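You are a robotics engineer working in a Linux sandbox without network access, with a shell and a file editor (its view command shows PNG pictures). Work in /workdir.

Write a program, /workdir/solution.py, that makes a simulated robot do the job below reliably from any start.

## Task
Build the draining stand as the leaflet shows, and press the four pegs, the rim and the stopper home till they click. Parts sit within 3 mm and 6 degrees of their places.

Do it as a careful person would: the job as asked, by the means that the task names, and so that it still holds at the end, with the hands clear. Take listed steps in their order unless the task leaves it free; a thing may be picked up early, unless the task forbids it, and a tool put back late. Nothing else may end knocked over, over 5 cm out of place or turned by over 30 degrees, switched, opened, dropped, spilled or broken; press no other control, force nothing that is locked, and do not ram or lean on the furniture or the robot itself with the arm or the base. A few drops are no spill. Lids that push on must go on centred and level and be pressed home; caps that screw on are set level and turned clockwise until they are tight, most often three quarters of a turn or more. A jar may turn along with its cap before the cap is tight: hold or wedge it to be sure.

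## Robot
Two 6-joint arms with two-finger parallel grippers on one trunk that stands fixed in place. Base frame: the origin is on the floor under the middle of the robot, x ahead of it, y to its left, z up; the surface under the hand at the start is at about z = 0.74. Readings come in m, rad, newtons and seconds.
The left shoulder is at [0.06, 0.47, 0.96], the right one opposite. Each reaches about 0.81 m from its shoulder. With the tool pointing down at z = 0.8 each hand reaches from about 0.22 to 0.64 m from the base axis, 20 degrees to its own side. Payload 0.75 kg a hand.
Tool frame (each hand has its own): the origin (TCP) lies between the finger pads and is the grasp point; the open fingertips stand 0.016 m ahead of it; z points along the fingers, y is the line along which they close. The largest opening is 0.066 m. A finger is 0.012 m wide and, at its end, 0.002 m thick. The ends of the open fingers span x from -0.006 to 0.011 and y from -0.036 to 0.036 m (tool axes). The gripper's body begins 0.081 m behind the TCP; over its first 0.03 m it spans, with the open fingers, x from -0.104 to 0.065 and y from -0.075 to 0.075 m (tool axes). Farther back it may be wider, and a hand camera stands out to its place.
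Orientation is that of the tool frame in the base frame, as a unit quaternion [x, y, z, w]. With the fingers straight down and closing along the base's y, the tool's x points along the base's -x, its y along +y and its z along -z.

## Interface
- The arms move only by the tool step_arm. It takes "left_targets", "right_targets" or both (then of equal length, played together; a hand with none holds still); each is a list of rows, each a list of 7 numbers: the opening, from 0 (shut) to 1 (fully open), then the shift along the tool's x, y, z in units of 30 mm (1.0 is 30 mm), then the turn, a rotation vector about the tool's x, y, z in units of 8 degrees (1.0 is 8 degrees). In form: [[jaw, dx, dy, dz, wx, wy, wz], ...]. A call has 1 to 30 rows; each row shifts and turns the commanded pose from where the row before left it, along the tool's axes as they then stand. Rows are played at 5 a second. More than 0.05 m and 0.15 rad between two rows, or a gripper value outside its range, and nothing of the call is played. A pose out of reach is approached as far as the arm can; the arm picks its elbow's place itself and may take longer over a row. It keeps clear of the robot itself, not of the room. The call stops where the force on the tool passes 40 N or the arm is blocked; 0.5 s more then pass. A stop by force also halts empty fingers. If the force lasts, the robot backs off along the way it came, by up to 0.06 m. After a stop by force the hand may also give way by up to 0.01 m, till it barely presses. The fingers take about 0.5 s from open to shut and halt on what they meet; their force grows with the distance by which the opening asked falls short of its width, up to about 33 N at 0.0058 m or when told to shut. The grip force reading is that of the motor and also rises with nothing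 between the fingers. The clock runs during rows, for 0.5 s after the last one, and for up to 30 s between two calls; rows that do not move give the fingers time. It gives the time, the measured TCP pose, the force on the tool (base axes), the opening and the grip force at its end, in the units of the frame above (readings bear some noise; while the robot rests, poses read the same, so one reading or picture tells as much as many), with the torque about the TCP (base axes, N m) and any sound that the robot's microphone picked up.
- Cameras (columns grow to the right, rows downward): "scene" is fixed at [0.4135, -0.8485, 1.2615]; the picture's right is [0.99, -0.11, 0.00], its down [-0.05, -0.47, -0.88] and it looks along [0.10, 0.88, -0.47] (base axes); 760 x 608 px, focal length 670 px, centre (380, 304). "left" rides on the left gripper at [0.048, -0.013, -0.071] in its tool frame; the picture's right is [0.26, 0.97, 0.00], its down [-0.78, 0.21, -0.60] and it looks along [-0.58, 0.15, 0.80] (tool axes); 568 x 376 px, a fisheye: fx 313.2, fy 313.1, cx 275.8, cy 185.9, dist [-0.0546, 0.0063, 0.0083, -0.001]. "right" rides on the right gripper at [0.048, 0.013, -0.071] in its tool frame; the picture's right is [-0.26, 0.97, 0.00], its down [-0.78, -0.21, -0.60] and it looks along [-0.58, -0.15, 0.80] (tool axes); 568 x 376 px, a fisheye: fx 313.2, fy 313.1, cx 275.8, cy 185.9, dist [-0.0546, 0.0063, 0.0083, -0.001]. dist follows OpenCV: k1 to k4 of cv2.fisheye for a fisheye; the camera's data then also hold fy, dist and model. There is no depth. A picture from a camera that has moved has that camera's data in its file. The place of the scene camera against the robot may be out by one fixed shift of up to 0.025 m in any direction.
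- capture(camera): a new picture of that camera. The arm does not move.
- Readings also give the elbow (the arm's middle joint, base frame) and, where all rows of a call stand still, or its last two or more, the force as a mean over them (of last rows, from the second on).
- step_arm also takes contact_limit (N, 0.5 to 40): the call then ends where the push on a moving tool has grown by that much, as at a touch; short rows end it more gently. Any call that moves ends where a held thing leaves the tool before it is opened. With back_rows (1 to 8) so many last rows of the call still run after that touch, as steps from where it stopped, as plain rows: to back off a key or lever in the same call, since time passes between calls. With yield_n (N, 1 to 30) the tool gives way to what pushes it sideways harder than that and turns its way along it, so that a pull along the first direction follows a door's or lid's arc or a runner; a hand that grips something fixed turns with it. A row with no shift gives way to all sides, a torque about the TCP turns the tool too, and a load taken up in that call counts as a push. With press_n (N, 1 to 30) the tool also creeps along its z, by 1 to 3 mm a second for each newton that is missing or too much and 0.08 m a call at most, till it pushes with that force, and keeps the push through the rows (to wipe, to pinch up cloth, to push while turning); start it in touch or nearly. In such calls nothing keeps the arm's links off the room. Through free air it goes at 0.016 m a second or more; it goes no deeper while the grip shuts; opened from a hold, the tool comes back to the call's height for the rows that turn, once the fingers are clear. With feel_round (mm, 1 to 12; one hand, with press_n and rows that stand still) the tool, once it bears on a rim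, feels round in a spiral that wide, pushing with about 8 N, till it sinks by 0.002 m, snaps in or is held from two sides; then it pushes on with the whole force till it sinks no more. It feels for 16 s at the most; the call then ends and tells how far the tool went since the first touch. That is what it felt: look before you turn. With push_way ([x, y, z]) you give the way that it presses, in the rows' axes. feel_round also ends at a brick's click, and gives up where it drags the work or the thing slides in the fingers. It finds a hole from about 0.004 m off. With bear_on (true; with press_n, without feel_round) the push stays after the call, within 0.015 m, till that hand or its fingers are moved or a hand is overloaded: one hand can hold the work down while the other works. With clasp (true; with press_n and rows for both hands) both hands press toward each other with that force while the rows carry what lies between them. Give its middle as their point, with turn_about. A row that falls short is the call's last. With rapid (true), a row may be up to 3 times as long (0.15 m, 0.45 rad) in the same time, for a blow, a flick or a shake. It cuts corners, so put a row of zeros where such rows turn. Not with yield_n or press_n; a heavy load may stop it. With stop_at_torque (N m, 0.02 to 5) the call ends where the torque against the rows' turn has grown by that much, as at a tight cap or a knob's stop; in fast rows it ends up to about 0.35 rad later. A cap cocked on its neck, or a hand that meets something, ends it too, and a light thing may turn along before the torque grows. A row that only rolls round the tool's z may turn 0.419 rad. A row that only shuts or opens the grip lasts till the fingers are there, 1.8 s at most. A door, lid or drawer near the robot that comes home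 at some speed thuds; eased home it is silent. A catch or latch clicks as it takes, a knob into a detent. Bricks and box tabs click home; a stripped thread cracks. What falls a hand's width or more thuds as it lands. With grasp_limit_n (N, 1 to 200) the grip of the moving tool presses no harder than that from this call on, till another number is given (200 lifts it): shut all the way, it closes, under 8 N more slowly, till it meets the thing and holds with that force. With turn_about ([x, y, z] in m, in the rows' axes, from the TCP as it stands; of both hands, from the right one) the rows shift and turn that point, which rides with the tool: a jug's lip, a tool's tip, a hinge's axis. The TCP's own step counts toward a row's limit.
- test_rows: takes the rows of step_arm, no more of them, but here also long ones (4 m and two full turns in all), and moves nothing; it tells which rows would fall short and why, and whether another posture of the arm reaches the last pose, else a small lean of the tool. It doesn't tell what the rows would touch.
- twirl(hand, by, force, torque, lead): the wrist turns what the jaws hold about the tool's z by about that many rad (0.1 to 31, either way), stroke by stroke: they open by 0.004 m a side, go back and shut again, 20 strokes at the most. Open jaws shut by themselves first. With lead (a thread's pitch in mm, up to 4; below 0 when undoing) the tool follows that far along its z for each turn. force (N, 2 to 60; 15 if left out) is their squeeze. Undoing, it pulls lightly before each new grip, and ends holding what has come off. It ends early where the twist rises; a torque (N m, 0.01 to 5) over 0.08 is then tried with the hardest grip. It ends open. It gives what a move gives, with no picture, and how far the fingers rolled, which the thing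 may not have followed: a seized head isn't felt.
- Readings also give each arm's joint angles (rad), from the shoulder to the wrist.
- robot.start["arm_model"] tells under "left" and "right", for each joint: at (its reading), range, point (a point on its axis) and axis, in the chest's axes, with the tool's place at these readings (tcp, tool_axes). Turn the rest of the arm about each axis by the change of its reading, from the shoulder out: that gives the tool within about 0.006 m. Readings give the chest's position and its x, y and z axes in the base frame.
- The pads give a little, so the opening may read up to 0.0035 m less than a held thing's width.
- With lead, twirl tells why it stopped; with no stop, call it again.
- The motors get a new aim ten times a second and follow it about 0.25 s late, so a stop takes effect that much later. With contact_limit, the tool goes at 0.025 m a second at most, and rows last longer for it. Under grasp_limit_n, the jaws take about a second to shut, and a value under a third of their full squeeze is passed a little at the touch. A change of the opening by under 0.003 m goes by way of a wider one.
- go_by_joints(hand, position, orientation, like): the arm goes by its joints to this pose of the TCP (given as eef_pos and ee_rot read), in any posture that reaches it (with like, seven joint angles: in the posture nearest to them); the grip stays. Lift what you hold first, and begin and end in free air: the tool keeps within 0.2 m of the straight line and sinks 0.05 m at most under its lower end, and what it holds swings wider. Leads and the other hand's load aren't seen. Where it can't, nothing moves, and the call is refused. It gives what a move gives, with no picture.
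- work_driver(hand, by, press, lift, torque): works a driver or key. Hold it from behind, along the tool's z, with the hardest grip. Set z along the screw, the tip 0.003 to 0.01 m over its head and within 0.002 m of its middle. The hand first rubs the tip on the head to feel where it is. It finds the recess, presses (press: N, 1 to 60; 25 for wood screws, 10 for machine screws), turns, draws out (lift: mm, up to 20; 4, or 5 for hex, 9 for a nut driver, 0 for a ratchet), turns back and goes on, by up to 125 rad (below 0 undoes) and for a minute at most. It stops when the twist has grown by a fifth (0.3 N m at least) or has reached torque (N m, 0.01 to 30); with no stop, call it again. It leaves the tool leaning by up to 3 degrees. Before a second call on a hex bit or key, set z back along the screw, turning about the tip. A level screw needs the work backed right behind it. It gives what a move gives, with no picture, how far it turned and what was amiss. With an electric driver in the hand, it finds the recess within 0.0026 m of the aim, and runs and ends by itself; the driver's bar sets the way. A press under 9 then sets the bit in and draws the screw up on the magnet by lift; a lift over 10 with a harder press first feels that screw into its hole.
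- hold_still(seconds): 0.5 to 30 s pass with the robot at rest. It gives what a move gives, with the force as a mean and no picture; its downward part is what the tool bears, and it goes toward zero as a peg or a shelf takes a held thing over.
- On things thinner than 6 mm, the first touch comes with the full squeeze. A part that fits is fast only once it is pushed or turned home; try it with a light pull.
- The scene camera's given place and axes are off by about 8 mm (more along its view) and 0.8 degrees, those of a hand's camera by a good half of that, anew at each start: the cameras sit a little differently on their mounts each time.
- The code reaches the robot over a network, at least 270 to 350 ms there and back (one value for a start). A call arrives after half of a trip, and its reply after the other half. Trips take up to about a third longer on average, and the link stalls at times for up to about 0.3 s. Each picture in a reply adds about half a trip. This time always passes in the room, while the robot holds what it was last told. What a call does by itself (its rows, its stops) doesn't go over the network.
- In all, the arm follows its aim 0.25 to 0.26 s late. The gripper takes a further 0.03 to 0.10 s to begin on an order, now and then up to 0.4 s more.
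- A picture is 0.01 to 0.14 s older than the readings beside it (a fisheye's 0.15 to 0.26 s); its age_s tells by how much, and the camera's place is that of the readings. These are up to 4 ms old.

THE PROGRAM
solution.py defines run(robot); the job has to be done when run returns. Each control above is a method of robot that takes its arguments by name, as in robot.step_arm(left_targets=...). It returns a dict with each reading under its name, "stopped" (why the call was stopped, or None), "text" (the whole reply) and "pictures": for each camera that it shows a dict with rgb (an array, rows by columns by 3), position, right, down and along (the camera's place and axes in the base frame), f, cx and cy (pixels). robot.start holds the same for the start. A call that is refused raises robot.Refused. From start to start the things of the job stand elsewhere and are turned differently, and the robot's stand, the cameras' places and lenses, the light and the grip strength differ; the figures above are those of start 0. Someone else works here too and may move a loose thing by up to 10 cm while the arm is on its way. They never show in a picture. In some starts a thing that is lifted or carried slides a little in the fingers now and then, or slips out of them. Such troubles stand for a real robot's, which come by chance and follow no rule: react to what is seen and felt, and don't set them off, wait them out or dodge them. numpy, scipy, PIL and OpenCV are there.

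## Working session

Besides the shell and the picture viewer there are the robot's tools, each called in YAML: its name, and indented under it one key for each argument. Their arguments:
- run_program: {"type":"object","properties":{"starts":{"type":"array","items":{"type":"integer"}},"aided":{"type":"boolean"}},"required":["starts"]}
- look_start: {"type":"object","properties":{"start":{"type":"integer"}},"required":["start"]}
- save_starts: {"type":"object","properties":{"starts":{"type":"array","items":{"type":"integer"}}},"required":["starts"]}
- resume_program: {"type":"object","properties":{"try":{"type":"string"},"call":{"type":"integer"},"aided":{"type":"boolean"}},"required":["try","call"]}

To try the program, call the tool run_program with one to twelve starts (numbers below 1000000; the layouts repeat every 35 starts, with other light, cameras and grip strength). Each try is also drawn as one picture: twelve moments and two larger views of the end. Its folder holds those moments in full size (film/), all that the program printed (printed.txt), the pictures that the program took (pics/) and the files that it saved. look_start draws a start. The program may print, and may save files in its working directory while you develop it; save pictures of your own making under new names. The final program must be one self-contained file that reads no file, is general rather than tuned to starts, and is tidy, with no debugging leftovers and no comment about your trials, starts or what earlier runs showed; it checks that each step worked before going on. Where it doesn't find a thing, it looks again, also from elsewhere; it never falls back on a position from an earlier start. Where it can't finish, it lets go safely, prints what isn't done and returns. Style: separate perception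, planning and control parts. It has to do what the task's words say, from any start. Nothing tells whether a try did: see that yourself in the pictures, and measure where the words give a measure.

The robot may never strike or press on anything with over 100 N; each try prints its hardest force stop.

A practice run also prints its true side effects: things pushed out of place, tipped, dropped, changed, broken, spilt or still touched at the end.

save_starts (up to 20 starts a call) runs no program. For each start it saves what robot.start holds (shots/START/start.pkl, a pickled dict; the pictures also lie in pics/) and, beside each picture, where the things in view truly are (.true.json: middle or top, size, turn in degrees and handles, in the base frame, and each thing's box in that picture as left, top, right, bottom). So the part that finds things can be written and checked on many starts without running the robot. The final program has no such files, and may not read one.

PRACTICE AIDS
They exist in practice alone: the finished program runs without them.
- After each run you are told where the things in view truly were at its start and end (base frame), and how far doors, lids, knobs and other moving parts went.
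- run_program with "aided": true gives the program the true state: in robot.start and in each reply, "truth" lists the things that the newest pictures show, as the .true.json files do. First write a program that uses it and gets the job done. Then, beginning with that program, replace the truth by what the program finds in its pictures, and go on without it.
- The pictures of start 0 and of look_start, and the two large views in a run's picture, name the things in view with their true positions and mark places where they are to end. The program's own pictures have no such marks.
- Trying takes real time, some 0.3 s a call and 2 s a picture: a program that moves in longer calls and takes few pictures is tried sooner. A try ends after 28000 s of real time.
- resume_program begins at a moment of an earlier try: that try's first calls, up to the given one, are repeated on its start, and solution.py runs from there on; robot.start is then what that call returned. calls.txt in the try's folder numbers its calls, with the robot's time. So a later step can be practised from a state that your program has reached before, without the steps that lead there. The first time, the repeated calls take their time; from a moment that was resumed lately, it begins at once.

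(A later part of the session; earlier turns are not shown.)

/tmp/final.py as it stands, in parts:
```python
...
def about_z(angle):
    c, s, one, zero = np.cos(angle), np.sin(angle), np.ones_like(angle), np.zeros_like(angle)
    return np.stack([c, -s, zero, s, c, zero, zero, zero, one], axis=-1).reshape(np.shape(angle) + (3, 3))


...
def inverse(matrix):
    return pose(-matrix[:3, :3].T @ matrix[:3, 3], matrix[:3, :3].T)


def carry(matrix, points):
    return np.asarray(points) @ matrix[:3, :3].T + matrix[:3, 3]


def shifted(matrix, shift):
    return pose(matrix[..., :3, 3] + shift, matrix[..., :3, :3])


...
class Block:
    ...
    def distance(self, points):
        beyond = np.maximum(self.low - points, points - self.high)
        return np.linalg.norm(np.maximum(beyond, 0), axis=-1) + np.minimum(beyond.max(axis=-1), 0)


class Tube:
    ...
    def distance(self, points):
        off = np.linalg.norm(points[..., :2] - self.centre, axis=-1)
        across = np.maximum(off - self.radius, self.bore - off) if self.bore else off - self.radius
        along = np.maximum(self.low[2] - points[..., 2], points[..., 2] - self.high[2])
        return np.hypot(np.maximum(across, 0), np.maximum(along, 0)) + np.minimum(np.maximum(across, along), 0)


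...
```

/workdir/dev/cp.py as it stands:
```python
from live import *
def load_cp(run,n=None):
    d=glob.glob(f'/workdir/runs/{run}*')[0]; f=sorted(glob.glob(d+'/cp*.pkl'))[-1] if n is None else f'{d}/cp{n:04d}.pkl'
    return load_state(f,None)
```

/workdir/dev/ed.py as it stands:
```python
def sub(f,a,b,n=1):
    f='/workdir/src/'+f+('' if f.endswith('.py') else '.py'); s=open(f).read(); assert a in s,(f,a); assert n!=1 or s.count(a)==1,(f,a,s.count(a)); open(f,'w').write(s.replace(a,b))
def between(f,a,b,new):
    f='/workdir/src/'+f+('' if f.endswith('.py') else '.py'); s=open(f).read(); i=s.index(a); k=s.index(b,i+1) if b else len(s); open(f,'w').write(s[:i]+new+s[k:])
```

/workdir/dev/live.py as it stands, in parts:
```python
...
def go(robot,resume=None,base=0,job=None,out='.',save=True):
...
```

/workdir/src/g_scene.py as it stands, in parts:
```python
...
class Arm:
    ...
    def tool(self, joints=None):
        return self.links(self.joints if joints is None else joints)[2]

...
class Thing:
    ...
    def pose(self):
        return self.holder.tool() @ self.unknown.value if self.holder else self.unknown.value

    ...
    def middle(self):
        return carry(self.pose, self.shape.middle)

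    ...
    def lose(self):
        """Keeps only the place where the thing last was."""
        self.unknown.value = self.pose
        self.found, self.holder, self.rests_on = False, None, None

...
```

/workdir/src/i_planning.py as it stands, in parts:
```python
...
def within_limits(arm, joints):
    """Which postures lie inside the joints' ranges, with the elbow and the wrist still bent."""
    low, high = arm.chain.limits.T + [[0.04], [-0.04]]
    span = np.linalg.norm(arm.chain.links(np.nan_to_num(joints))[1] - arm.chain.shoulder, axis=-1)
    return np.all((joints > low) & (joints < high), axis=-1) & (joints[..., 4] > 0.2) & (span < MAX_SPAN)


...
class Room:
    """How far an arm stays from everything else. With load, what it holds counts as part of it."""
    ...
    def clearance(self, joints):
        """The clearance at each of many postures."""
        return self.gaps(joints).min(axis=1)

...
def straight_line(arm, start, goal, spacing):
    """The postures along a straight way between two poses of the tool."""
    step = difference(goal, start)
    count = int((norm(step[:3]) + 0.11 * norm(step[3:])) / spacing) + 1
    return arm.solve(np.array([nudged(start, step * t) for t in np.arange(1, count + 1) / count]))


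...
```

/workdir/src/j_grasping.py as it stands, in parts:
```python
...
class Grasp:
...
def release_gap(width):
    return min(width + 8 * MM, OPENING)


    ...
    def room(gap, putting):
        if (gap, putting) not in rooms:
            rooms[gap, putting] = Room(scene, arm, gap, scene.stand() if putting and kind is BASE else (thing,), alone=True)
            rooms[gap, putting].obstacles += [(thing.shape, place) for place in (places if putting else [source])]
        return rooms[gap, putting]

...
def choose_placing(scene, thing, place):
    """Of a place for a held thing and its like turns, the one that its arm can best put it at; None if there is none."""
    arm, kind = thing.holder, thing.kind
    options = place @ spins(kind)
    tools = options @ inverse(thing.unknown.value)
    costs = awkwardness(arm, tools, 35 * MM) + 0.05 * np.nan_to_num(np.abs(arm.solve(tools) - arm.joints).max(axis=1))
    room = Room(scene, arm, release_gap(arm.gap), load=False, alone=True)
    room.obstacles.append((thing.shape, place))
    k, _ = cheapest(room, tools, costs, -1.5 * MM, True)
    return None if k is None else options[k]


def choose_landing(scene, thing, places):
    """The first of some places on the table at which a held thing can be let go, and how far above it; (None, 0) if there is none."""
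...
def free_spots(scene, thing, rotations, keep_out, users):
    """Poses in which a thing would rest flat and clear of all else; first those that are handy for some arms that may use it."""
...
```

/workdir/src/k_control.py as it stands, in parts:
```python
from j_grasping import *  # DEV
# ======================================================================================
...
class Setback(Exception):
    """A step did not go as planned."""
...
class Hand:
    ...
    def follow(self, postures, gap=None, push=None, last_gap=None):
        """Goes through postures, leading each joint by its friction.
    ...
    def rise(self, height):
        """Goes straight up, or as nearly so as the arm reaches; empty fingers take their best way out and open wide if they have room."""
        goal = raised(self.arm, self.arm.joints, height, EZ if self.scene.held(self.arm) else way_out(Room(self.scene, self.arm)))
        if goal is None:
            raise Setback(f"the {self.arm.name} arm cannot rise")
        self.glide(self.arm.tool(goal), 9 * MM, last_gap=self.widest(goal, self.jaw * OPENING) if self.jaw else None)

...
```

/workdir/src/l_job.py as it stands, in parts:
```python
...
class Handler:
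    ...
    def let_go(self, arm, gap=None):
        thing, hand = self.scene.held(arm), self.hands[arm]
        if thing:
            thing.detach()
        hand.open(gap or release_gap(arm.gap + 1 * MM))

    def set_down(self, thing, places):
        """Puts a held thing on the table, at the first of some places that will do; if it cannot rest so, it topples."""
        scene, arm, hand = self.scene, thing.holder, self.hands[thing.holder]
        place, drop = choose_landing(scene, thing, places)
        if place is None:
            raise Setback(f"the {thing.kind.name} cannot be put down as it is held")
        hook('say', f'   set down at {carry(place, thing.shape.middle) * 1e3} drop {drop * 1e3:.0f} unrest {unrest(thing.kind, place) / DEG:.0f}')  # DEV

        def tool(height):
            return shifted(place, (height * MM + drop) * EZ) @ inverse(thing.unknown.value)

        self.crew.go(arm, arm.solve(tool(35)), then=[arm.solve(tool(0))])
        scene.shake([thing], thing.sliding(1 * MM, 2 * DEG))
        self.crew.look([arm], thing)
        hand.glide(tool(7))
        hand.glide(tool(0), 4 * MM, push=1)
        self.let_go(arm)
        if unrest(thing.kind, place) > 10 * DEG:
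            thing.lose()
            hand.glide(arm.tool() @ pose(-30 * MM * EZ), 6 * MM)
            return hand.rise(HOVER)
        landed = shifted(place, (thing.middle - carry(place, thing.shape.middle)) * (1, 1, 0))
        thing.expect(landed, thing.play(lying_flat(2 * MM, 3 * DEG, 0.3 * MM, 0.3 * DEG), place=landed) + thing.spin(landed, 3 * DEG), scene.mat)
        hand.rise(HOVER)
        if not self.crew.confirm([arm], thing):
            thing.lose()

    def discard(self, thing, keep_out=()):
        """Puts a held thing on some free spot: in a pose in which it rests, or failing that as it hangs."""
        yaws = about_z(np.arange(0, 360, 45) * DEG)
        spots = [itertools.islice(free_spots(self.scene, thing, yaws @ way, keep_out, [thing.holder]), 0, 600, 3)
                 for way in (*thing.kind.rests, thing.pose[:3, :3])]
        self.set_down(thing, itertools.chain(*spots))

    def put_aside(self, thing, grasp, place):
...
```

```bash
cd /workdir; for r in runs/020* runs/023*; do echo "$r: $(grep -h SETBACK $r/say.txt | cut -c1-90 | tr '\n' ';')"; done | cut -c1-400; cat src/h_finding.py
```

```text
runs/020_start105: 372 SETBACK the peg does not enter its seat;
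runs/020_start107: 129 SETBACK the hoop does not enter its seat;150 SETBACK the hoop does not enter its seat;171 SETBACK the hoop does not enter its seat;188 SETBACK the hoop does not enter its seat;229 SETBACK the hoop does not enter its seat;249 SETBACK the hoop does not enter its seat;
runs/020_start110: 
runs/020_start111: 
runs/020_start112: 296 SETBACK the stopper lies otherwise than it seemed;
runs/020_start114: 
runs/020_start115: 
runs/020_start118: 
runs/020_start119: 
runs/020_start120: 42 SETBACK the peg bar slipped out of the fingers;229 SETBACK the hoop slipped out of the fingers;312 SETBACK the hoop cannot be found;396 SETBACK the hoop cannot be found;
runs/020_start125: 250 SETBACK the sleeve lies otherwise than it seemed;
runs/020_start134: 98 SETBACK the rail does not enter its seat;189 SETBACK the hoop cannot be put in as it is held;381 SETBACK the rim is not where it was;417 SETBACK the stopper lies otherwise than it seemed;431 SETBACK the stopper lies otherwise than it seemed;480 SETBACK no hand can take the peg bar to its seat;
runs/023_start141: 
runs/023_start143: 
runs/023_start145: 
runs/023_start148: 
runs/023_start151: 
runs/023_start153: 269 SETBACK the rim is not where it was;
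runs/023_start156: 263 SETBACK the fingers do not get down beside the rim;270 SETBACK the rim is not where it was;
runs/023_start157: 160 SETBACK the hoop is not home;170 SETBACK the hoop is not home;
runs/023_start161: 
runs/023_start164: 
runs/023_start168: 398 SETBACK the peg does not enter its seat;
runs/023_start173: 
from g_scene import *  # DEV
# ======================================================================================
# Perception, part 4: finding the kit with arms that are not yet calibrated, and finding loose things.
# ======================================================================================

TABLE_TINT = (0.0, 0.02)


def lock_on_mat(scene, view):
    """Corrects a rough belief by laying the mat, less the base, over the blue of a picture."""
    scene.enter(view)
    picture, mat = view.picture, scene.mat
    pixels = np.mgrid[4:picture.width:7, 4:picture.height:7].reshape(2, -1).T
    blue, *others = (picture.colours[colour][pixels[:, 1], pixels[:, 0]] for colour in (BLUE, WOOD, BROWN, GREEN, BLACK))
    usable = picture.open_at(pixels) & (np.max(others, axis=0) < 0.3) & (picture.sights(pixels)[:, 2] < -0.35)
    blue, sights, eye = blue[usable], picture.sights(pixels[usable]), picture.pose[:3, 3]
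    base_place = inverse(mat.pose) @ scene.base.pose

    def expected(place, width):
        start, ways = carry(inverse(place), eye), sights @ place[:3, :3]

        def outside(shape, frame, z):
            points = carry(inverse(frame), start + ways * ((z - start[2]) / ways[:, 2])[:, None])
            return (np.abs(points[:, :2]) - shape.high[:2]).max(axis=1)

        inside = np.min([-outside(MAT.shape, np.eye(4), 0)] + [outside(BASE.shape, base_place, z) for z in (0, 17 * MM)], axis=0)
        return 0.5 + 0.5 * np.tanh(inside / width)

    rows, place = scene.against_camera(view, mat), mat.pose
    stiffness = np.linalg.inv(scene.belief.spread(rows) + FIT_NOISE)
    for width in np.repeat([40, 25, 15, 9, 5], 5) * MM:
        now = expected(place, width)
        slope = np.stack([(expected(nudged(place, 1e-5 * step), width) - now) / 1e-5 for step in np.eye(6)], axis=1)
        information = 0.3 * slope.T @ slope
        place = nudged(place, np.linalg.solve(information + stiffness, 0.3 * slope.T @ (blue - now) - stiffness @ difference(place, mat.pose)))
    moved = difference(place, mat.pose)
    scene.belief.learn(rows, information, (information + stiffness) @ moved, scatter(3 * MM, 0.4 * DEG))


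def orient_base(scene, views):
    """Tells which way round the base lies, from its cup, spout and studs."""
    base, scores = scene.base, []
    for half_turn in (np.eye(4), flat_pose(0, 0, 0, np.pi)):
        fits = [align(view.picture, base.shape, base.pose @ half_turn, scatter(2 * MM, 0.5 * DEG), scene.bodies(base)) for view in views]
        scores.append(sum(fit.found for fit in fits if fit))
    if scores[1] > scores[0]:
        base.unknown.value = base.pose @ flat_pose(0, 0, 0, np.pi)


def lay_out_kit(scene):
    """Expects the holders on the mat, and the hoops and pegs in them; the other parts have stood on the mat at first."""
    for part in scene.loose_parts:
        part.unknown.value = scene.mat.pose
    for holder, place, slots, parts in ((scene.hoop_holder, HOOP_HOLDER_PLACE, HOOP_SLOTS, scene.hoops),
                                        (scene.peg_holder, PEG_HOLDER_PLACE, PEG_SLOTS, scene.pegs)):
        holder.expect(scene.mat.pose @ place, lying_flat(5 * MM, 1.5 * DEG), scene.mat)
        for part, slot in zip(parts, slots):
            part.expect(holder.pose @ slot, part.play(lying_flat(0.5 * MM, 0.7 * DEG, 0.3 * MM, 1.2 * DEG), place=holder.pose @ slot), holder)
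            part.rests_on = holder


def balance(arm, views):
    """Finds a camera's colour cast: most of what it sees in a survey is the grey of the table."""
    tints = [view.picture.tints()[(arm.lens.blocked == 0) & (view.picture.smooth.min(axis=2) > 40) & (view.picture.smooth.max(axis=2) < 240)]
             for view in views]
    arm.cast = np.median(np.vstack(tints), axis=0) - TABLE_TINT
    for view in views:
        view.picture.colours = view.picture.classify(arm.cast)


# Each round through the views starts from a share of the first doubt, and trusts a single fit more than the last round did.
CALIBRATION = ((1.0, scatter(3 * MM, 0.6 * DEG), 1), (0.3, scatter(1 * MM, 0.25 * DEG), -1), (0.1, scatter(0.3 * MM, 0.1 * DEG), 1), (0.05, FIT_NOISE, -1))


def calibrate(scene, views):
    """Finds the errors of both arms and the fixed part of the kit from the survey's views; tells how well the worse arm's agree."""
    own_views = {arm: [view for view in views if view.arm is arm] for arm in scene.arms}
    for arm, own in own_views.items():
        scene.fit_mount(arm, own)
        balance(arm, own)
    scene.mat.expect(MAT_PLACE, lying_flat(60 * MM, 3 * DEG))
    scene.base.expect(MAT_PLACE @ BASE_PLACE, lying_flat(12 * MM, 3 * DEG), scene.mat)
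    for _ in range(2):
        for arm in scene.arms:
            arm.distrust()
        scene.mat.expect(scene.mat.pose, lying_flat(60 * MM, 3 * DEG))
        scene.base.expect(scene.mat.pose @ BASE_PLACE, lying_flat(12 * MM, 3 * DEG), scene.mat)
        for view in views:
            lock_on_mat(scene, view)
    lay_out_kit(scene)
    rough = scene.belief.covariance.copy()
    for share, noise, order in CALIBRATION:
        scene.belief.covariance, scene.noise = share * rough, noise
        for view in views[::order]:
            scene.observe([view])
        orient_base(scene, views)
        hook('pass', scene, views)  # DEV
    return min(tally([fit for view in own for fit in view.fits.values()])[1] for own in own_views.values())


CELL = 4 * MM
WORK_AREA = (-0.19, 0.37, -0.62, 0.62)      # the table top round the middle of the mat: x from, to, y from, to
VIEW_NOISE = scatter(0.6 * MM, 0.3 * DEG)


class FloorMap:
    """Where, seen from above, several views agree on a colour that no known thing accounts for."""

    def __init__(self, scene, views, height, by_spots, unsure):
        x0, x1, y0, y1 = WORK_AREA + np.repeat(scene.mat.pose[:2, 3], 2)
        self.cells = np.stack(np.meshgrid(np.arange(x0, x1, CELL), np.arange(y0, y1, CELL), [0.0], indexing="ij"), axis=-1)[:, :, 0]
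        self.levels = scene.level(self.cells)
        self.cells[..., 2] = self.levels + height
        points, self.sightings = self.cells.reshape(-1, 3), []
        for view in views:
            picture, eye = view.picture, view.picture.pose[:3, 3]
            pixels = picture.project(points + (22 * MM * unit((eye - points) * (1, 1, 0.3)) if by_spots else 0))
            shown = np.flatnonzero(picture.open_at(pixels) & (unit(points - eye)[:, 2] < -0.3))
            beyond = points[shown] + (points[shown] - eye) * (height / (eye[2] - points[shown, 2]))[:, None]
            shown = shown[~hidden(scene.bodies(scene.mat, None if by_spots else scene.base, *unsure) + scene.surroundings(), eye, beyond, 3 * MM)]
            weight = np.zeros(len(points))
            weight[shown] = np.linalg.norm(points[shown] - eye, axis=1) ** -3
            self.sightings.append((view, pixels.reshape(self.cells.shape[:2] + (2,)), weight.reshape(self.cells.shape[:2])))

    def evidence(self, colour):
        total, count = 0, 1e-9
        for view, pixels, weight in self.sightings:
            total, count = total + weight * sample(view.coloured(colour), pixels), count + weight
        told = (count > 0.1) & ((colour != WHITE) | (self.levels > TABLE_TOP))
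        return np.where(told, total / (count + 8) - 0.3, -0.25).astype(np.float32)


def resting(shape, rotation, x, y, level):
    """The pose in which a thing, so turned, rests on a level with its middle over a point."""
    middle = rotation @ shape.middle
    return pose((x - middle[0], y - middle[1], level - (shape.skin @ rotation[2]).min()), rotation)


def footprint(shape, rotation):
    flat = (shape.skin - shape.middle) @ rotation[:2].T / CELL
    half = int(shape.size / CELL) + 3
    image = np.zeros((2 * half + 1,) * 2, np.uint8)
    cv2.fillConvexPoly(image, cv2.convexHull(np.rint(flat[:, ::-1] + half).astype(np.int32)), 1)
    return image.astype(np.float32)


def guesses(scene, kind, views, unsure=()):
    """Poses in which a loose thing of a kind may lie, with the covariance of each; the unsure things hide nothing."""
    found = []
    for rest in kind.rests:
        height = np.ptp(kind.shape.skin @ rest[2])
        floor = FloorMap(scene, views, 0.6 * height, kind is SLEEVE, unsure)
        evidence = floor.evidence(kind.colour)
        upright = abs(rest[2, 2]) > 0.9
        period = 2 * np.pi if kind in (HOOP, PEG, STOPPER) and not upright else np.pi
        yaws = [0.0] if kind.round and upright else np.arange(0, period, 7.5 * DEG if kind.shape.size > 0.06 else 30 * DEG)
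        prints = [footprint(kind.shape, turn(EZ * yaw) @ rest) for yaw in yaws]
        scores = np.array([cv2.filter2D(evidence, -1, p, borderType=cv2.BORDER_CONSTANT) / p.sum() for p in prints])
        for _ in range(3):
            _, i, k = np.unravel_index(np.argmax(scores), scores.shape)
            order = np.argsort(-scores[:, i, k])[:1 if kind.shape.size > 0.06 else None]
            for n in order if scores[:, i, k].max() > -0.2 else ():
                x, y = floor.cells[i, k, :2]
                found.append((scores[n, i, k], turn(EZ * yaws[n]) @ rest, x, y))
            near = np.linalg.norm(floor.cells[..., :2] - floor.cells[i, k, :2], axis=-1) < 0.03
            scores[:, near | (cv2.warpAffine(prints[order[0]], np.array([[1., 0, k - len(prints[0]) // 2], [0, 1, i - len(prints[0]) // 2]]), near.shape[::-1]) > 0)] = -1
    best = max((score for score, *_ in found), default=0)
    return [guess for score, rotation, x, y in found if score + 0.3 > 0.6 * (best + 0.3) for guess in supports(scene, kind, rotation, x, y)]


def supports(scene, kind, rotation, x, y):
    """How a thing may rest over a point: flat on the mat or the table, or leaning on the mat's edge."""
    shape = kind.shape
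    on_mat = np.mean(scene.level(carry(resting(shape, rotation, x, y, 0), shape.skin)) > TABLE_TOP)
    local = carry(inverse(scene.mat.pose), (x, y, 0))
    beyond = np.abs(local[:2]) - MAT.shape.high[:2]
    shift, yaw = (9 * MM, 12 * DEG) if kind is SLEEVE else (4 * MM, 4 * DEG if shape.size > 0.06 else 12 * DEG)
    flat = [level for level, possible in ((MAT_TOP, on_mat > 0.3), (TABLE_TOP, on_mat < 0.2)) if possible]
    options = [(resting(shape, rotation, x, y, level), lying_flat(shift, yaw, 0.2 * MM, 0.2 * DEG), 1.0) for level in flat]
    if 0 < on_mat < 0.75:
        axis = int(np.argmax(beyond))
        hinge = np.cross(EZ, scene.mat.pose[:3, axis] * np.sign(local[axis]))
        reach = np.ptp(shape.skin @ rotation.T @ np.cross(hinge, EZ))
        for share in (0.95, 0.5):
            tilt = np.arctan2(MAT_TOP - TABLE_TOP, share * reach)
            place = resting(shape, turn(hinge * tilt) @ rotation, x, y, TABLE_TOP)
            options.append((place, lying_flat(shift, yaw, 1.5 * MM, 0.3 * tilt), 0.9 if beyond.max() > -4 * MM else 0.75))
    return options


def hidden(bodies, eye, points, grown):
    """Which points lie behind some bodies."""
    behind = np.zeros(len(points), bool)
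    for shape, place in bodies:
        behind[~behind] = shape.hides(carry(inverse(place), eye), carry(inverse(place), points[~behind]), grown)
    return behind


def strays(scene, view, shape):
    """For each pixel: 1 where it has a shape's colour and nothing known accounts for that, 0 where something does, else -1."""
    picture = view.picture
    coloured = (np.max([view.coloured(colour) for colour in shape.colours], axis=0) > 0.5) & (picture.blocked == 0)
    rows, columns = np.nonzero(cv2.dilate(coloured.astype(np.uint8), np.ones((3, 3))))
    ends = picture.on_level(np.c_[columns, rows], TABLE_TOP)
    alike = [body for body in scene.bodies() if body[0].colours & shape.colours] + scene.surroundings()
    image = np.full(coloured.shape, -1, np.float32)
    image[rows, columns] = (carry(inverse(scene.mat.pose), ends)[:, 0] > TABLE_FRONT) & ~hidden(alike, picture.pose[:3, 3], ends, 2.5 * MM)
    return image


class Cloud:
    """Where in the space over the table several views agree on stray colours of a shape."""

    def __init__(self, scene, views, shape):
        x0, x1, y0, y1 = WORK_AREA + np.repeat(scene.mat.pose[:2, 3], 2)
        self.corner = np.array([x0, y0, TABLE_TOP + CELL / 2])
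        size = (np.array([x1 - x0, y1 - y0, 0.13]) / CELL).astype(int)
        images, votes = [strays(scene, view, shape) for view in views], np.zeros(size, np.uint8)
        for view, image in zip(views, images):
            pixels = 2 * np.argwhere(image[::2, ::2] > 0)[:, ::-1]
            for layer in range(size[2]):
                cells = np.rint((view.picture.on_level(pixels, self.corner[2] + layer * CELL) - self.corner) / CELL).astype(int)
                votes[tuple(cells[np.all((cells >= 0) & (cells < size), axis=1)].T)] += 1
        cells = np.argwhere(votes >= 2)
        self.points, total, count = self.corner + cells * CELL, np.zeros(len(cells)), 1
        for view, image in zip(views, images):
            pixels = view.picture.project(self.points)
            told = view.picture.open_at(pixels)
            told[told] = ~hidden(scene.bodies(), view.picture.pose[:3, 3], self.points[told], 0)
            column, row = np.rint(pixels * told[:, None]).astype(int).T
            total, count = total + told * image[row, column], count + told * np.abs(image[row, column])
        self.strengths, evidence = np.maximum(total / count, 0), np.zeros(size, np.float32)
        evidence[tuple(cells.T)] = self.strengths
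        self.blurred = {blur: ndimage.gaussian_filter(evidence, blur) for blur in (0.5, 1.5)}

    def at(self, points, blur):
        return ndimage.map_coordinates(self.blurred[blur], np.moveaxis((points - self.corner) / CELL, -1, 0), order=1)


def fallen_guesses(scene, kind, views):
    """Poses in which a fallen thing may lie, on whatever it has landed; the search anneals from many attitudes at once."""
    shape, cloud, random = kind.shape, Cloud(scene, views, kind.shape), np.random.default_rng(0)
    if cloud.strengths.max(initial=0) < 0.4:
        return []
    skin = random.choice(shape.skin, 50)
    inner, outer = (skin + depth * shape.outward(skin) - shape.middle for depth in (-2 * MM, 7 * MM))
    tilts = np.arange(0, min(angle_between(kind.rests[-1][:, 2], EZ) + 46 * DEG, 181 * DEG), 45 * DEG)
    attitudes = np.array([about_z(yaw * DEG) @ about_x(tilt) for tilt in tilts for yaw in range(0, 360, 30)])
    turns = np.repeat(attitudes[:, None], 200, axis=1)
    anchors = random.choice(cloud.points, turns.shape[:2], p=cloud.strengths ** 3 / np.sum(cloud.strengths ** 3))
    middles = anchors - np.einsum("aijk,aik->aij", turns, random.choice(inner, turns.shape[:2]))
    each = np.arange(len(attitudes))[:, None]
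    for spread in 0.72 ** np.arange(9):
        filled, around = (cloud.at(middles[:, :, None] + probes @ np.swapaxes(turns, 2, 3), 1.5 if spread > 0.3 else 0.5).mean(axis=2)
                          for probes in (inner, outer[::2]))
        straying = np.linalg.norm(turns - attitudes[:, None], axis=(2, 3)) / np.sqrt(2)
        scores = (filled - 0.4 * around) / (1 + 0.5 * straying ** 2)
        order = np.argsort(-scores, axis=1)[:, np.arange(100) % 5]
        best = scores.max(axis=1), turns[each, order][:, 0], middles[each, order][:, 0]
        noise = random.standard_normal(order.shape + (6,)) * spread * (np.arange(100) >= 5)[:, None]
        turns = Rotation.from_rotvec(0.25 * noise[..., 3:].reshape(-1, 3)).as_matrix().reshape(order.shape + (3, 3)) @ turns[each, order]
        middles = middles[each, order] + 0.2 * shape.size * noise[..., :3]
    places = pose(best[2] - best[1] @ shape.middle, best[1])
    scores = best[0] * [1 - 0.15 * ramp(unrest(kind, place), 0, 30 * DEG) for place in places]
    chosen = []
    for k in np.argsort(-scores)[:np.sum(scores > 0.7 * scores.max())]:
        if len(chosen) < 16 and not any(same_pose(kind, places[k], other) for other in chosen):
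            chosen.append(places[k])
    return [(place, scatter(3 * MM, min(6 * MM / shape.size, 14 * DEG)), 0.97) for place in chosen]


def unrest(kind, place):
    """By what angle a pose differs from the ways in which a thing lies on a level surface."""
    return min(abs(angle_between(place[:3, 2], EZ) - angle_between(rest[:, 2], EZ)) for rest in kind.rests)


def same_pose(kind, a, b):
    """Whether two poses of a thing are about alike."""
    limit = min(8 * MM / kind.shape.size, 20 * DEG)
    return norm(carry(a, kind.shape.middle) - carry(b, kind.shape.middle)) < 6 * MM and angle_between(a[:3, 2], b[:3, 2]) < limit \
        and (kind.round or abs(a[:3, 0] @ b[:3, 0]) > np.cos(limit))


def trial(scene, thing, place, covariance, views):
    """Fits a guess to several views in turn: the pose that comes of it, and the share and the number of its edges that are found."""
    others, covariance = scene.bodies(*scene.riders(thing)), thing.play(covariance, place=place) + thing.spin(place, 7 * DEG)
    for view in views[:3]:
        fit = align(view.picture, thing.shape, place, covariance + FIT_NOISE, others, view.blobs)
        if fit and fit.agreement > 0.25:
            softened = np.linalg.solve(np.eye(6) + fit.information @ VIEW_NOISE, fit.information)
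            place, covariance = fit.pose, np.linalg.inv(np.linalg.inv(covariance + FIT_NOISE) + 0.3 * softened)
    fits = [fit for fit in (refine(view.picture, thing.shape, place, place, VIEW_NOISE, others, (3, 2)) for view in views) if fit]
    return place, sum(fit.agreement * fit.share for fit in fits) / (sum(fit.share for fit in fits) + 0.15), tally(fits)[0]


def best_views(scene, thing, place, views, count):
    def worth(view):
        return shown_edges(view.picture, thing.shape, place, scene.bodies(*scene.riders(thing)))[1] / norm(view.picture.pose[:3, 3] - place[:3, 3])
    return sorted(views, key=worth, reverse=True)[:count]


def best_guess(scene, thing, candidates, views):
    """The score, the fitted pose and the covariance of the candidate that the views bear out best."""
    best, most = (0.0, None, None), 0.0
    for place, covariance, liking in candidates:
        chosen = best_views(scene, thing, place, views, 4)
        fitted, agreement, found = trial(scene, thing, place, covariance, chosen)
        hook('trial', scene, thing, place, fitted, agreement * liking, chosen)  # DEV
        if agreement * liking * found ** 0.35 > most and not scene.taken(thing, fitted):
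            best, most = (agreement * liking, fitted, covariance), agreement * liking * found ** 0.35
    return best


def toppling_way(before, middle):
    """Where the axis of a thing is likely to point after a fall from a pose: as it did, or else with its upper end ahead."""
    return before[:3, 2] + 0.5 * before[2, 2] * unit((middle - before[:3, 3]) * (1, 1, 0))


def find_loose(scene, thing, views, least, further=()):
    """Looks for a lost thing in some views, anywhere on the table and at some further guesses; it must score the least to be found."""
    score, place, covariance = best_guess(scene, thing, [*further, *guesses(scene, thing.kind, views)], views)
    if score > least:
        before = thing.pose
        thing.expect(place, thing.play(np.minimum(covariance, scatter(2 * MM, 3 * DEG)), place=place) + thing.spin(place, 2 * DEG), scene.mat)
        thing.toppled |= bool(abs(place[2, 2]) < 0.9)
        if thing.kind is SLEEVE and place[:3, 2] @ toppling_way(before, thing.middle) < 0:
            thing.turn_over()
    hook('found', scene, thing, score)  # DEV
    return thing.found


def find_fallen(scene, thing, views, least, hints):
    """Looks for a lost thing on the table, on other things and at some likely poses."""
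    likely = [(place, scatter(3 * MM, 4 * DEG), 1.0) for place in hints]
    return find_loose(scene, thing, views, least, likely + fallen_guesses(scene, thing.kind, views))


def find_carrier(scene, thing, views):
    """Looks for the base or a holder anywhere on the table, and moves the parts on it along; tells whether it was found."""
    candidates = [(thing.pose, lying_flat(5 * MM, 2 * DEG), 1.0)]
    for place, _, _ in guesses(scene, thing.kind, views, scene.riders(thing)):
        yaw = yaw_of(thing.pose) + wrap(yaw_of(place) - yaw_of(thing.pose), np.pi)
        candidates.append((flat_pose(*place[:2, 3], scene.level(place[:3, 3]), yaw), lying_flat(8 * MM, 4 * DEG), 1.0))
    score, place, _ = best_guess(scene, thing, candidates, views)
    if score > 0.4:
        scene.shake(scene.riders(thing), lying_flat(2 * MM, 1 * DEG), place @ inverse(thing.pose))
    hook('found', scene, thing, score)  # DEV
    return score > 0.4
```

```bash
cd /workdir; cat src/g_scene.py
```

```text
from f_kinematics import *  # DEV
# ======================================================================================
# Perception, part 3: one Kalman filter over the errors of both arms and the poses of all things.
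# ======================================================================================

FIT_NOISE = scatter(0.08 * MM, 0.06 * DEG)      # what no single picture can tell better
SLACK = np.array([1.2, 1.5, 1.5, 2.0, 2.0, 2.0]) * 1e-3     # rad: joint errors that the arm model misses
SLACK_RANGE = 0.35                              # rad of travel over which they change
USUAL_LOADS = np.array([0, 0.6, 0.7, 0, 0, 0])


def lying_flat(shift, yaw, rise=0.1 * MM, tilt=0.05 * DEG):
    """The covariance of a thing that rests on a level surface."""
    return scatter((shift, shift, rise), (tilt, tilt, yaw))


class Unknown:
    """Six numbers of the belief: a pose, or a value for each joint."""

    def __init__(self, value, span):
        self.value, self.span = value, span

    def nudge(self, step):
        self.value = nudged(self.value, step) if self.value.ndim == 2 else self.value + step


class Belief:
    """The covariance of all unknowns. Rows say how a step depends on the steps of all unknowns."""

    def __init__(self):
        self.unknowns, self.covariance = [], np.zeros((0, 0))

    def add(self, value, covariance):
        size = len(self.covariance)
        self.covariance = np.pad(self.covariance, (0, 6))
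        self.unknowns.append(Unknown(value, slice(size, size + 6)))
        self.loosen(self.unknowns[-1], covariance)
        return self.unknowns[-1]

    def state(self):
        return self.covariance.copy(), [unknown.value for unknown in self.unknowns]

    def restore(self, state):
        self.covariance = state[0].copy()
        for unknown, value in zip(self.unknowns, state[1]):
            unknown.value = value

    def rows(self, *terms):
        rows = np.zeros((6, len(self.covariance)))
        for unknown, matrix in terms:
            rows[:, unknown.span] += matrix
        return rows

    def spread(self, rows):
        return rows @ self.covariance @ rows.T

    def loosen(self, unknown, covariance, keep=1.0):
        """Keeps a share of an unknown's error and adds a new one."""
        self.covariance[unknown.span] *= keep
        self.covariance[:, unknown.span] *= keep
        self.covariance[unknown.span, unknown.span] += covariance

    def rewrite(self, unknown, value, rows):
        """Gives an unknown a new meaning, as a function of the others."""
        across, own = rows @ self.covariance, self.spread(rows)
        self.covariance[unknown.span], self.covariance[:, unknown.span] = across, across.T
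        self.covariance[unknown.span, unknown.span] = own
        unknown.value = value

    def learn(self, rows, information, evidence, noise):
        """Takes in a measurement of a step, given as its information matrix and vector."""
        across = self.covariance @ rows.T
        mix = np.linalg.inv(np.eye(6) + information @ (rows @ across + noise))
        change = across @ mix @ evidence
        self.covariance -= across @ mix @ information @ across.T
        self.covariance = (self.covariance + self.covariance.T) / 2
        for unknown in self.unknowns:
            unknown.nudge(change[unknown.span])


class Arm:
    """Where an arm truly is at given readings: its joints' offsets, its stand and its camera's mount."""

    def __init__(self, name, start, belief):
        self.name, self.belief = name, belief
        self.side = 1 if name == "left" else -1
        self.chain = Chain(start["arm_model"][name], np.array(start["chest position"], float))
        self.lens = Picture(start["pictures"][name])
        self.lens.pose, self.cast = inverse(self.told_tool(start)) @ self.lens.told, np.zeros(2)
        self.lens.block_out(finger_hulls(OPENING))
        self.stand = belief.add(pose(self.chain.shoulder), 0)
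        self.offsets, self.sag, self.slack = (belief.add(np.zeros(6), 0) for _ in range(3))
        self.mount = belief.add(self.lens.pose, scatter(4.5 * MM, 0.3 * DEG))
        self.joints, self.gap = self.chain.backward(self.told_tool(start)), OPENING
        self.distrust()

    def distrust(self):
        """Keeps the estimates of the arm's errors but forgets how sure they were."""
        self.belief.loosen(self.stand, scatter(8 * MM, 0.7 * DEG), keep=0)
        self.belief.loosen(self.offsets, np.diag(np.array([25, 25, 25, 45, 45, 45]) ** 2 * 1e-6), keep=0)
        self.belief.loosen(self.sag, np.diag(np.array([1e-3, 15, 15, 15, 15, 1e-3]) ** 2 * 1e-6), keep=0)
        self.belief.loosen(self.slack, np.diag(SLACK ** 2), keep=0)

    def told_tool(self, reading):
        return pose(reading[self.name + "_eef_pos"], Rotation.from_quat(reading[self.name + "_ee_rot"]).as_matrix())

    def move_to(self, joints):
        keep = np.exp(-norm(joints - self.joints) / SLACK_RANGE)
        self.belief.loosen(self.slack, np.diag(SLACK ** 2) * (1 - keep ** 2), keep)
        self.slack.value = self.slack.value * keep
        self.joints = joints

    def loads(self, joints):
        """How hard gravity turns each joint, between -1 and 1."""
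        upper, fore = np.sin(joints[..., 1] + self.chain.crook), np.sin(joints[..., 1] + joints[..., 2])
        roll, pitch, zero = self.chain.sense * joints[..., 3], joints[..., 4], np.zeros_like(upper)
        level = np.cos(joints[..., 1] + joints[..., 2])
        hand = fore * np.cos(pitch) + level * np.sin(pitch) * np.cos(roll)
        return np.stack([zero, 0.55 * upper + 0.35 * fore + 0.1 * hand, 0.75 * fore + 0.25 * hand,
                         -fore * np.sin(pitch) * np.sin(roll), fore * np.cos(pitch) * np.cos(roll) + level * np.sin(pitch), zero], axis=-1)

    def errors(self, joints):
        return self.offsets.value + self.slack.value + self.sag.value * (self.loads(joints) - USUAL_LOADS)

    def footing(self):
        return self.stand.value @ pose(-self.chain.shoulder)

    def links(self, joints):
        """The true elbow, wrist and tool's pose at given readings."""
        elbow, wrist, tool = self.chain.links(joints + self.errors(joints))
        footing = self.footing()
        return carry(footing, elbow), carry(footing, wrist), footing @ tool

    def tool(self, joints=None):
        return self.links(self.joints if joints is None else joints)[2]

    def camera(self):
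        return self.tool() @ self.mount.value

    def solve(self, tools):
        """The readings at which the tool truly is at one pose or many; NaN where it cannot get there."""
        true = self.chain.backward(inverse(self.footing()) @ tools)
        return true - self.errors(true - self.errors(true))

    def tool_rows(self, point):
        """How the tool's step about a point depends on the arm's unknowns."""
        joints = self.joints + self.errors(self.joints)
        turning = lever(self.tool()[:3, 3], point) @ in_axes(self.stand.value[:3, :3]) @ self.chain.jacobian(joints)
        return self.belief.rows((self.stand, lever(self.stand.value[:3, 3], point)), (self.offsets, turning),
                                (self.slack, turning), (self.sag, turning * (self.loads(self.joints) - USUAL_LOADS)))

    def riding_rows(self, unknown, point):
        """The same for a frame that rides on the tool."""
        tool = self.tool()
        own = lever(carry(tool, unknown.value[:3, 3]), point) @ in_axes(tool[:3, :3])
        return self.tool_rows(point) + self.belief.rows((unknown, own))

    def hulls(self):
        """The gripper and the forearm as convex pieces in the base frame."""
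        elbow, wrist, tool = self.links(self.joints)
        cube = corners(30, 30, -30, 30) * MM
        return [carry(tool, hull) for hull in finger_hulls(self.gap) + body_hulls(self.side)] \
            + [np.vstack([cube + wrist, cube + elbow])]


class Thing:
    """A thing of the job. Its unknown is its pose in the base frame or, while it is held, in the tool's."""

    def __init__(self, kind, belief):
        self.kind, self.shape, self.belief = kind, kind.shape, belief
        self.unknown = belief.add(np.eye(4), 0)
        self.found, self.holder, self.rests_on, self.taken_from = False, None, None, np.eye(4)
        self.toppled = False        # whether it has ever been found lying

    @property
    def pose(self):
        return self.holder.tool() @ self.unknown.value if self.holder else self.unknown.value

    @property
    def middle(self):
        return carry(self.pose, self.shape.middle)

    def rows(self, point):
        if self.holder:
            return self.holder.riding_rows(self.unknown, point)
        return self.belief.rows((self.unknown, lever(self.pose[:3, 3], point)))

    def play(self, covariance, pivot=None, place=None):
        """The covariance of the thing's step from that of a motion about a pivot; a round thing has no spin."""
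        place = self.pose if place is None else place
        middle = carry(place, self.shape.middle)
        to_middle, unspun = lever(middle if pivot is None else pivot, middle), np.eye(6)
        if self.kind.folds == 0:
            unspun[3:, 3:] -= 0.99 * np.outer(place[:3, 2], place[:3, 2])
        matrix = lever(middle, place[:3, 3]) @ unspun @ to_middle
        return matrix @ covariance @ matrix.T

    def spin(self, place, angle):
        """The covariance of a turn about its own axis, for a round thing that shows it."""
        axis = np.r_[0, 0, 0, place[:3, 2]] * (self.kind.folds > 2)
        return np.outer(axis, axis) * angle ** 2

    def sliding(self, shift, angle):
        """The covariance of a held thing's step as it slides and turns between the pads."""
        tool = self.holder.tool()
        axes = in_axes(tool[:3, :3])
        return self.play(axes @ scatter(np.array([1, 0.1, 1]) * shift, np.array([0.35, 1, 0.35]) * angle) @ axes.T, carry(tool, PINCH))

    def doubts(self):
        """Ever wider covariances of a step that the thing may have made unseen."""
        if self.holder:
            return [self.sliding(3 * MM, 6 * DEG), self.sliding(8 * MM, 18 * DEG)]
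        if self.kind in CARRIERS:
            return [lying_flat(4 * MM, 2 * DEG), lying_flat(14 * MM, 4 * DEG), lying_flat(40 * MM, 2 * DEG)]
        if self.rests_on:
            return [self.play(scatter(2 * MM, 3 * DEG))]
        return [self.play(lying_flat(4 * MM, 6 * DEG, 1.5 * MM, 2 * DEG)) + self.spin(self.pose, 5 * DEG),
                self.play(lying_flat(12 * MM, 20 * DEG, 3 * MM, 4 * DEG)) + self.spin(self.pose, 7 * DEG)]

    def expect(self, place, covariance, beside=None):
        """Starts afresh from a pose, which may be known only against another thing."""
        self.found, self.holder, self.rests_on = True, None, None
        self.belief.rewrite(self.unknown, place, beside.rows(place[:3, 3]) if beside else self.belief.rows())
        self.belief.loosen(self.unknown, covariance)

    def attach(self, arm):
        place, tool = self.pose, arm.tool()
        rows = in_axes(tool[:3, :3].T) @ (self.rows(place[:3, 3]) - arm.tool_rows(place[:3, 3]))
        self.belief.rewrite(self.unknown, inverse(tool) @ place, rows)
        self.holder, self.rests_on, self.taken_from = arm, None, place

    def turn_over(self):
        """Swaps the ends of a thing whose outline is the same either way."""
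        old, new = self.unknown.value, self.unknown.value @ pose(2 * self.shape.middle, UPTURNED)
        self.belief.rewrite(self.unknown, new, self.belief.rows((self.unknown, lever(old[:3, 3], new[:3, 3]))))

    def lose(self):
        """Keeps only the place where the thing last was."""
        self.unknown.value = self.pose
        self.found, self.holder, self.rests_on = False, None, None

    def detach(self):
        place = self.pose
        self.belief.rewrite(self.unknown, place, self.rows(place[:3, 3]))
        self.holder = None


@dataclass(eq=False)
class View:
    """A picture with the arm that took it and the readings of both arms at that time."""
    picture: Picture
    arm: Arm
    postures: dict
    fits: dict

    @cached_property
    def blobs(self):
        return Blobs(self.picture)

    def coloured(self, colour):
        """How well each pixel fits a colour; steel is told by its perforations."""
        return np.minimum(5 * self.blobs.map(STEEL, 4), 1) if colour == STEEL else self.picture.colours[colour]


class Scene:
    """All that is known about the arms and the things."""

    def __init__(self, start):
        belief = self.belief = Belief()
        self.left, self.right = self.arms = [Arm(name, start, belief) for name in ("left", "right")]
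        kinds = [BASE, MAT, HOOP_HOLDER, PEG_HOLDER, BAR, SLEEVE, RIM, GRID, STOPPER] + [RAIL] * 2 + [HOOP] * 6 + [PEG] * 4
        self.things = [Thing(kind, belief) for kind in kinds]
        self.base, self.mat, self.hoop_holder, self.peg_holder, self.bar, self.sleeve, self.rim, self.grid, self.stopper = self.things[:9]
        self.rails, self.hoops, self.pegs = self.things[9:11], self.things[11:17], self.things[17:]
        self.holders = [self.hoop_holder, self.peg_holder]
        self.loose_parts = [self.bar, *self.rails, self.sleeve, self.rim, self.grid, self.stopper]
        self.searching, self.noise = True, FIT_NOISE      # while a search is on, things may stand anywhere

    def other(self, arm):
        return self.right if arm is self.left else self.left

    def held(self, arm):
        return next((thing for thing in self.things if thing.holder is arm), None)

    def free_arms(self):
        return [arm for arm in self.arms if not self.held(arm)]

    def level(self, points):
        """The height of the mat or the table under points."""
        local = np.abs(carry(inverse(self.mat.pose), points))
        on_mat = (local[..., 0] < MAT.shape.high[0]) & (local[..., 1] < MAT.shape.high[1])
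        return np.where(on_mat, MAT_TOP, TABLE_TOP)

    def riders(self, thing):
        """A thing and the parts that sit on it."""
        return [thing] + [part for part in self.known() if part.rests_on is thing]

    def stand(self):
        return self.riders(self.base)

    def shake(self, things, covariance, motion=np.eye(4)):
        """Moves things together, and allows for a further step of the first one that takes the others along."""
        spread = np.zeros((len(self.belief.covariance), 6))
        for thing in things:
            if thing.holder:
                spread[thing.unknown.span] = in_axes(thing.holder.tool()[:3, :3].T)
            else:
                self.belief.rewrite(thing.unknown, motion @ thing.pose, in_axes(motion[:3, :3]) @ thing.rows(thing.pose[:3, 3]))
                spread[thing.unknown.span] = lever(things[0].pose[:3, 3], thing.pose[:3, 3])
        self.belief.covariance += spread @ covariance @ spread.T

    def known(self, *but):
        return [thing for thing in self.things if thing.found and thing not in but]

    @contextmanager
    def without(self, things):
        """Plans as though some known things were not there."""
        for thing in things:
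            thing.found = False
        try:
            yield
        finally:
            for thing in things:
                thing.found = True

    @contextmanager
    def search(self):
        self.searching = True
        try:
            yield
        finally:
            self.searching = False

    def bodies(self, *but):
        return [(thing.shape, thing.pose) for thing in self.known(*but)]

    def surroundings(self):
        return [(shape, self.mat.pose) for shape in SURROUNDINGS if self.mat.found]

    def view(self, arm, data):
        return View(Picture(data, arm.cast), arm, {each: (each.joints, each.gap) for each in self.arms}, {})

    def enter(self, view):
        """Puts the arms where they were for a view, and its camera where it is now believed to have been."""
        for arm, (joints, gap) in view.postures.items():
            arm.move_to(joints)
            arm.gap = gap
        view.picture.pose = view.arm.camera()
        view.picture.block_out([hull for arm in self.arms for hull in arm.hulls()[:6 if arm is view.arm else None]])

    def against_camera(self, view, thing):
        point = thing.pose[:3, 3]
        return thing.rows(point) - view.arm.riding_rows(view.arm.mount, point)

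    def fit(self, view, thing, doubt=0):
        """How a thing fits a view that has been entered; nothing is learnt from it yet."""
        view.picture.pose = view.arm.camera()
        covariance = self.belief.spread(self.against_camera(view, thing)) + self.noise + doubt
        return align(view.picture, thing.shape, thing.pose, covariance, self.bodies(thing), view.blobs)

    def accept(self, view, thing, fit):
        evidence = fit.information @ difference(fit.pose, thing.pose) + fit.pull
        self.belief.learn(self.against_camera(view, thing), fit.information, evidence, self.noise)
        view.picture.pose = view.arm.camera()

    def learn_from(self, views, things):
        for view, thing in itertools.product(views, things):
            fit = view.fits[thing] = self.fit(view, thing)
            if convincing(fit):
                self.accept(view, thing, fit)

    def observe(self, views, *suspects):
        """Learns from all that the views of one moment show, the surest things first; the suspects may have moved."""
        for view in views:
            self.enter(view)
        self.learn_from(views, self.known(*(rider for thing in suspects for rider in self.riders(thing))))
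        for thing in suspects:
            if thing is self.stopper and not thing.rests_on:
                self.tell_ends(views, thing)
            self.track(views, thing)
            self.learn_from(views, self.riders(thing))
        for view in views: hook('observed', self, view)  # DEV

    def support(self, views, thing):
        """How many edge samples of a thing and its riders some views bear out, and what share of those on show."""
        return tally([self.fit(view, rider) for view in views for rider in self.riders(thing)])

    def tell_ends(self, views, thing):
        """Turns over a thing with a bore in one end, if some views show that bore at the other end or miss it at this one."""
        def bore():
            return sum(fit.creases for view in views if convincing(fit := self.fit(view, thing, thing.doubts()[0])))

        before = bore()
        thing.turn_over()
        if bore() < before + 1.9:
            thing.turn_over()
        else: hook('say', f'   TURNED ROUND {before}')  # DEV

    def taken(self, thing, place):
        """Whether a pose of a thing is filled by a known thing that looks like it."""
        points = carry(place, thing.shape.skin[::2])
        return any(np.mean(shape.distance(carry(inverse(other), points)) < 2 * MM) > 0.35
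                   for shape, other in self.bodies(thing) if shape.colours & thing.shape.colours)

    def track(self, views, thing):
        """Tries whether a thing has moved by one of ever wider doubts, and keeps what all the views bear out best."""
        before = chosen = self.belief.state()
        found, agreement = self.support(views, thing)
        was, old = (found, agreement), thing.pose  # DEV
        for (wide, doubt), view in itertools.product(enumerate(thing.doubts()), views):
            if found > 12 and agreement > 0.85:
                break
            self.belief.restore(before)
            fit = self.fit(view, thing, doubt)
            if convincing(fit):
                self.shake(self.riders(thing), doubt)
                self.accept(view, thing, fit)
                more, better = self.support(views, thing)
                if more * better > (1.5 if wide and better < 0.85 else 1.2) * found * agreement + 2:
                    chosen, found, agreement = self.belief.state(), more, better
        self.belief.restore(chosen)
        if chosen is not before: hook('say', f'   MOVED {thing.kind.name} {difference(thing.pose, old) * np.repeat([1e3, 1 / DEG], 3)} {was[0]:.0f} {was[1]:.2f} -> {found:.0f} {agreement:.2f}')  # DEV
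        hook('tracked', self, thing, found, agreement)  # DEV

    def shows(self, views, thing):
        """Whether some observed views bear out that a thing is where it is believed to be."""
        agreement = tally([view.fits[rider] for view in views for rider in self.riders(thing)])[1]
        return any(convincing(view.fits[thing]) for view in views) and (thing.kind not in CARRIERS or agreement > 0.55)

    def fit_mount(self, arm, views):
        """Finds the camera's place on the gripper from the outlines of the open fingers, however bright they show."""
        picture = Picture(dict(views[0].picture.data, rgb=np.median([view.picture.rgb for view in views], axis=0)))
        rows, here = -self.belief.rows((arm.mount, lever(arm.mount.value[:3, 3], np.zeros(3)))), np.eye(4)
        for noise in (scatter(1 * MM, 0.3 * DEG), FIT_NOISE):
            picture.pose, covariance, fits = arm.mount.value, self.belief.spread(rows) + FIT_NOISE, []
            for darkness in (80, 105, 130, 60):
                picture.colours[BLACK] = ramp(picture.smooth.max(axis=2), 1.25 * darkness, 0.75 * darkness)
                for start, reaches in ((here, (45, 30, 18)), (search(Blobs(picture), FINGERS, here, covariance, ()), ())):
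                    fits.append(refine(picture, FINGERS, start, here, covariance, (), (*reaches, 10, 5, 3, 2)))
            fit = max(fits, key=merit)
            self.belief.learn(rows, fit.information, fit.information @ difference(fit.pose, here) + fit.pull, noise)
        arm.lens.pose = arm.mount.value
        arm.lens.block_out(finger_hulls(OPENING) + finger_hulls(OPENING - 6 * MM))


def convincing(fit):
    return fit is not None and fit.agreement > 0.45 and fit.found > 12 and fit.surprise < 7


def tally(fits):
    """The number of edge samples that some fits found in their places, and their share of all on show."""
    found, shown = (sum(getattr(fit, name) for fit in fits if fit) for name in ("found", "shown"))
    return found, found / max(shown, 1)


def hook(*args):  # DEV
    for f in HOOKS: f(*args)  # DEV
HOOKS = []  # DEV
```

```bash
cd /workdir; cp -r src old/src_025; cd dev; cat > /tmp/e1.py <<'E'
from ed import *
sub('j_grasping','''    room = Room(scene, arm, release_gap(arm.gap), load=False, alone=True)
    room.obstacles.append((thing.shape, place))
    k, _ =''','''    room = Room(scene, arm, release_gap(arm.gap), load=False, alone=True)
    if (thing.shape.distance(carry(inverse(thing.unknown.value), room.points)) - room.radii).min() > -1.5 * MM:
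        room.obstacles.append((thing.shape, place))
    k, _ =''')
sub('l_job','''        place, drop = choose_landing(scene, thing, places)
        if place is None:
            raise Setback(f"the {thing.kind.name} cannot be put down as it is held")
''','''        place, drop = choose_landing(scene, thing, places)
        if place is None:
            raise Setback(f"the {thing.kind.name} cannot be put down as it is held")
''')
sub('l_job','''        """Puts a held thing on some free spot: in a pose in which it rests, or failing that as it hangs."""
        yaws = about_z(np.arange(0, 360, 45) * DEG)
        spots = [itertools.islice(free_spots(self.scene, thing, yaws @ way, keep_out, [thing.holder]), 0, 600, 3)
                 for way in (*thing.kind.rests, thing.pose[:3, :3])]
        self.set_down(thing, itertools.chain(*spots))
''','''        """Puts a held thing on some free spot: in a pose in which it rests, else as it hangs, and failing that right below."""
        yaws = about_z(np.arange(0, 360, 45) * DEG)
        spots = [itertools.islice(free_spots(self.scene, thing, yaws @ way, keep_out, [thing.holder]), 0, 600, 3)
                 for way in (*thing.kind.rests, thing.pose[:3, :3])]
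        place = choose_landing(self.scene, thing, itertools.chain(*spots))[0]
        if place is None:
            self.abandon(thing)
        else:
            self.set_down(thing, [place])

    def abandon(self, thing):
        """Lowers a held thing straight onto whatever lies below, and lets go."""
        arm, hand = thing.holder, self.hands[thing.holder]
        postures = straight_line(arm, arm.tool(), shifted(arm.tool(), (TABLE_TOP - thing.middle[2]) * EZ), 4 * MM)
        free = within_limits(arm, postures) & (Room(self.scene, arm).clearance(np.nan_to_num(postures)) > 0)
        if free[0]:
            hand.follow(postures[np.cumprod(free) > 0])
        self.let_go(arm)
        thing.lose()
        hand.rise(HOVER)
''')
E
python /tmp/e1.py; cat > t18.py <<'E'
from cp import *
B=load_cp('024_start180',165); S=B.scene
t=[t for t in S.things if t.holder][0]; arm=t.holder
yaws = about_z(np.arange(0, 360, 45) * DEG)
t0=time.time()
spots = [itertools.islice(free_spots(S, t, yaws @ way, (), [t.holder]), 0, 600, 3) for way in (*t.kind.rests, t.pose[:3, :3])]
p,d=choose_landing(S,t,itertools.chain(*spots)); print(p,d,time.time()-t0)
print(choose_landing(S,t,[p]))
postures = straight_line(arm, arm.tool(), shifted(arm.tool(), (TABLE_TOP - t.middle[2]) * EZ), 4 * MM)
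print(within_limits(arm, postures) , Room(S, arm).clearance(np.nan_to_num(postures))*1e3)
E
python t18.py | cut -c1-300
```

```text
None 0 4.138201951980591Traceback (most recent call last):
  File "/tmp/e1.py", line 1, in <module>
    from ed import *
ModuleNotFoundError: No module named 'ed'
Traceback (most recent call last):
  File "/workdir/dev/t18.py", line 8, in <module>
    print(choose_landing(S,t,[p]))
          ~~~~~~~~~~~~~~^^^^^^^^^
  File "/workdir/src/j_grasping.py", line 156, in choose_landing
    chosen = choose_placing(scene, thing, shifted(place, drop * EZ))
                                          ~~~~~~~^^^^^^^^^^^^^^^^^^
  File "/workdir/src/a_geometry.py", line 87, in shifted
    return pose(matrix[..., :3, 3] + shift, matrix[..., :3, :3])
                ~~~~~~^^^^^^^^^^^^
TypeError: 'NoneType' object is not subscriptable
```

```bash
cd /workdir/dev; cp /tmp/e1.py e1.py; python e1.py; python t18.py | cut -c1-300
```

```text
[[-0.71 -0.    0.71  0.41]
 [ 0.71 -0.    0.71 -0.24]
 [ 0.    1.    0.    0.76]
 [ 0.    0.    0.    1.  ]] 0.013000000000000001 0.11965107917785645
(array([[-0.71, -0.  ,  0.71,  0.41],
       [ 0.71, -0.  ,  0.71, -0.24],
       [ 0.  ,  1.  ,  0.  ,  0.76],
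       [ 0.  ,  0.  ,  0.  ,  1.  ]]), 0.013000000000000001)
[ True  True  True  True  True  True  True  True  True  True  True  True  True  True  True  True  True  True  True  True  True  True] [ 25.59  21.93  18.33  14.82  11.46   8.37   5.83   3.47   2.04   0.65   0.12  -0.18   0.06   0.67   2.38   2.17  -0.74  -4.13  -5.91  -9.15 -12.98 -16.81]
```

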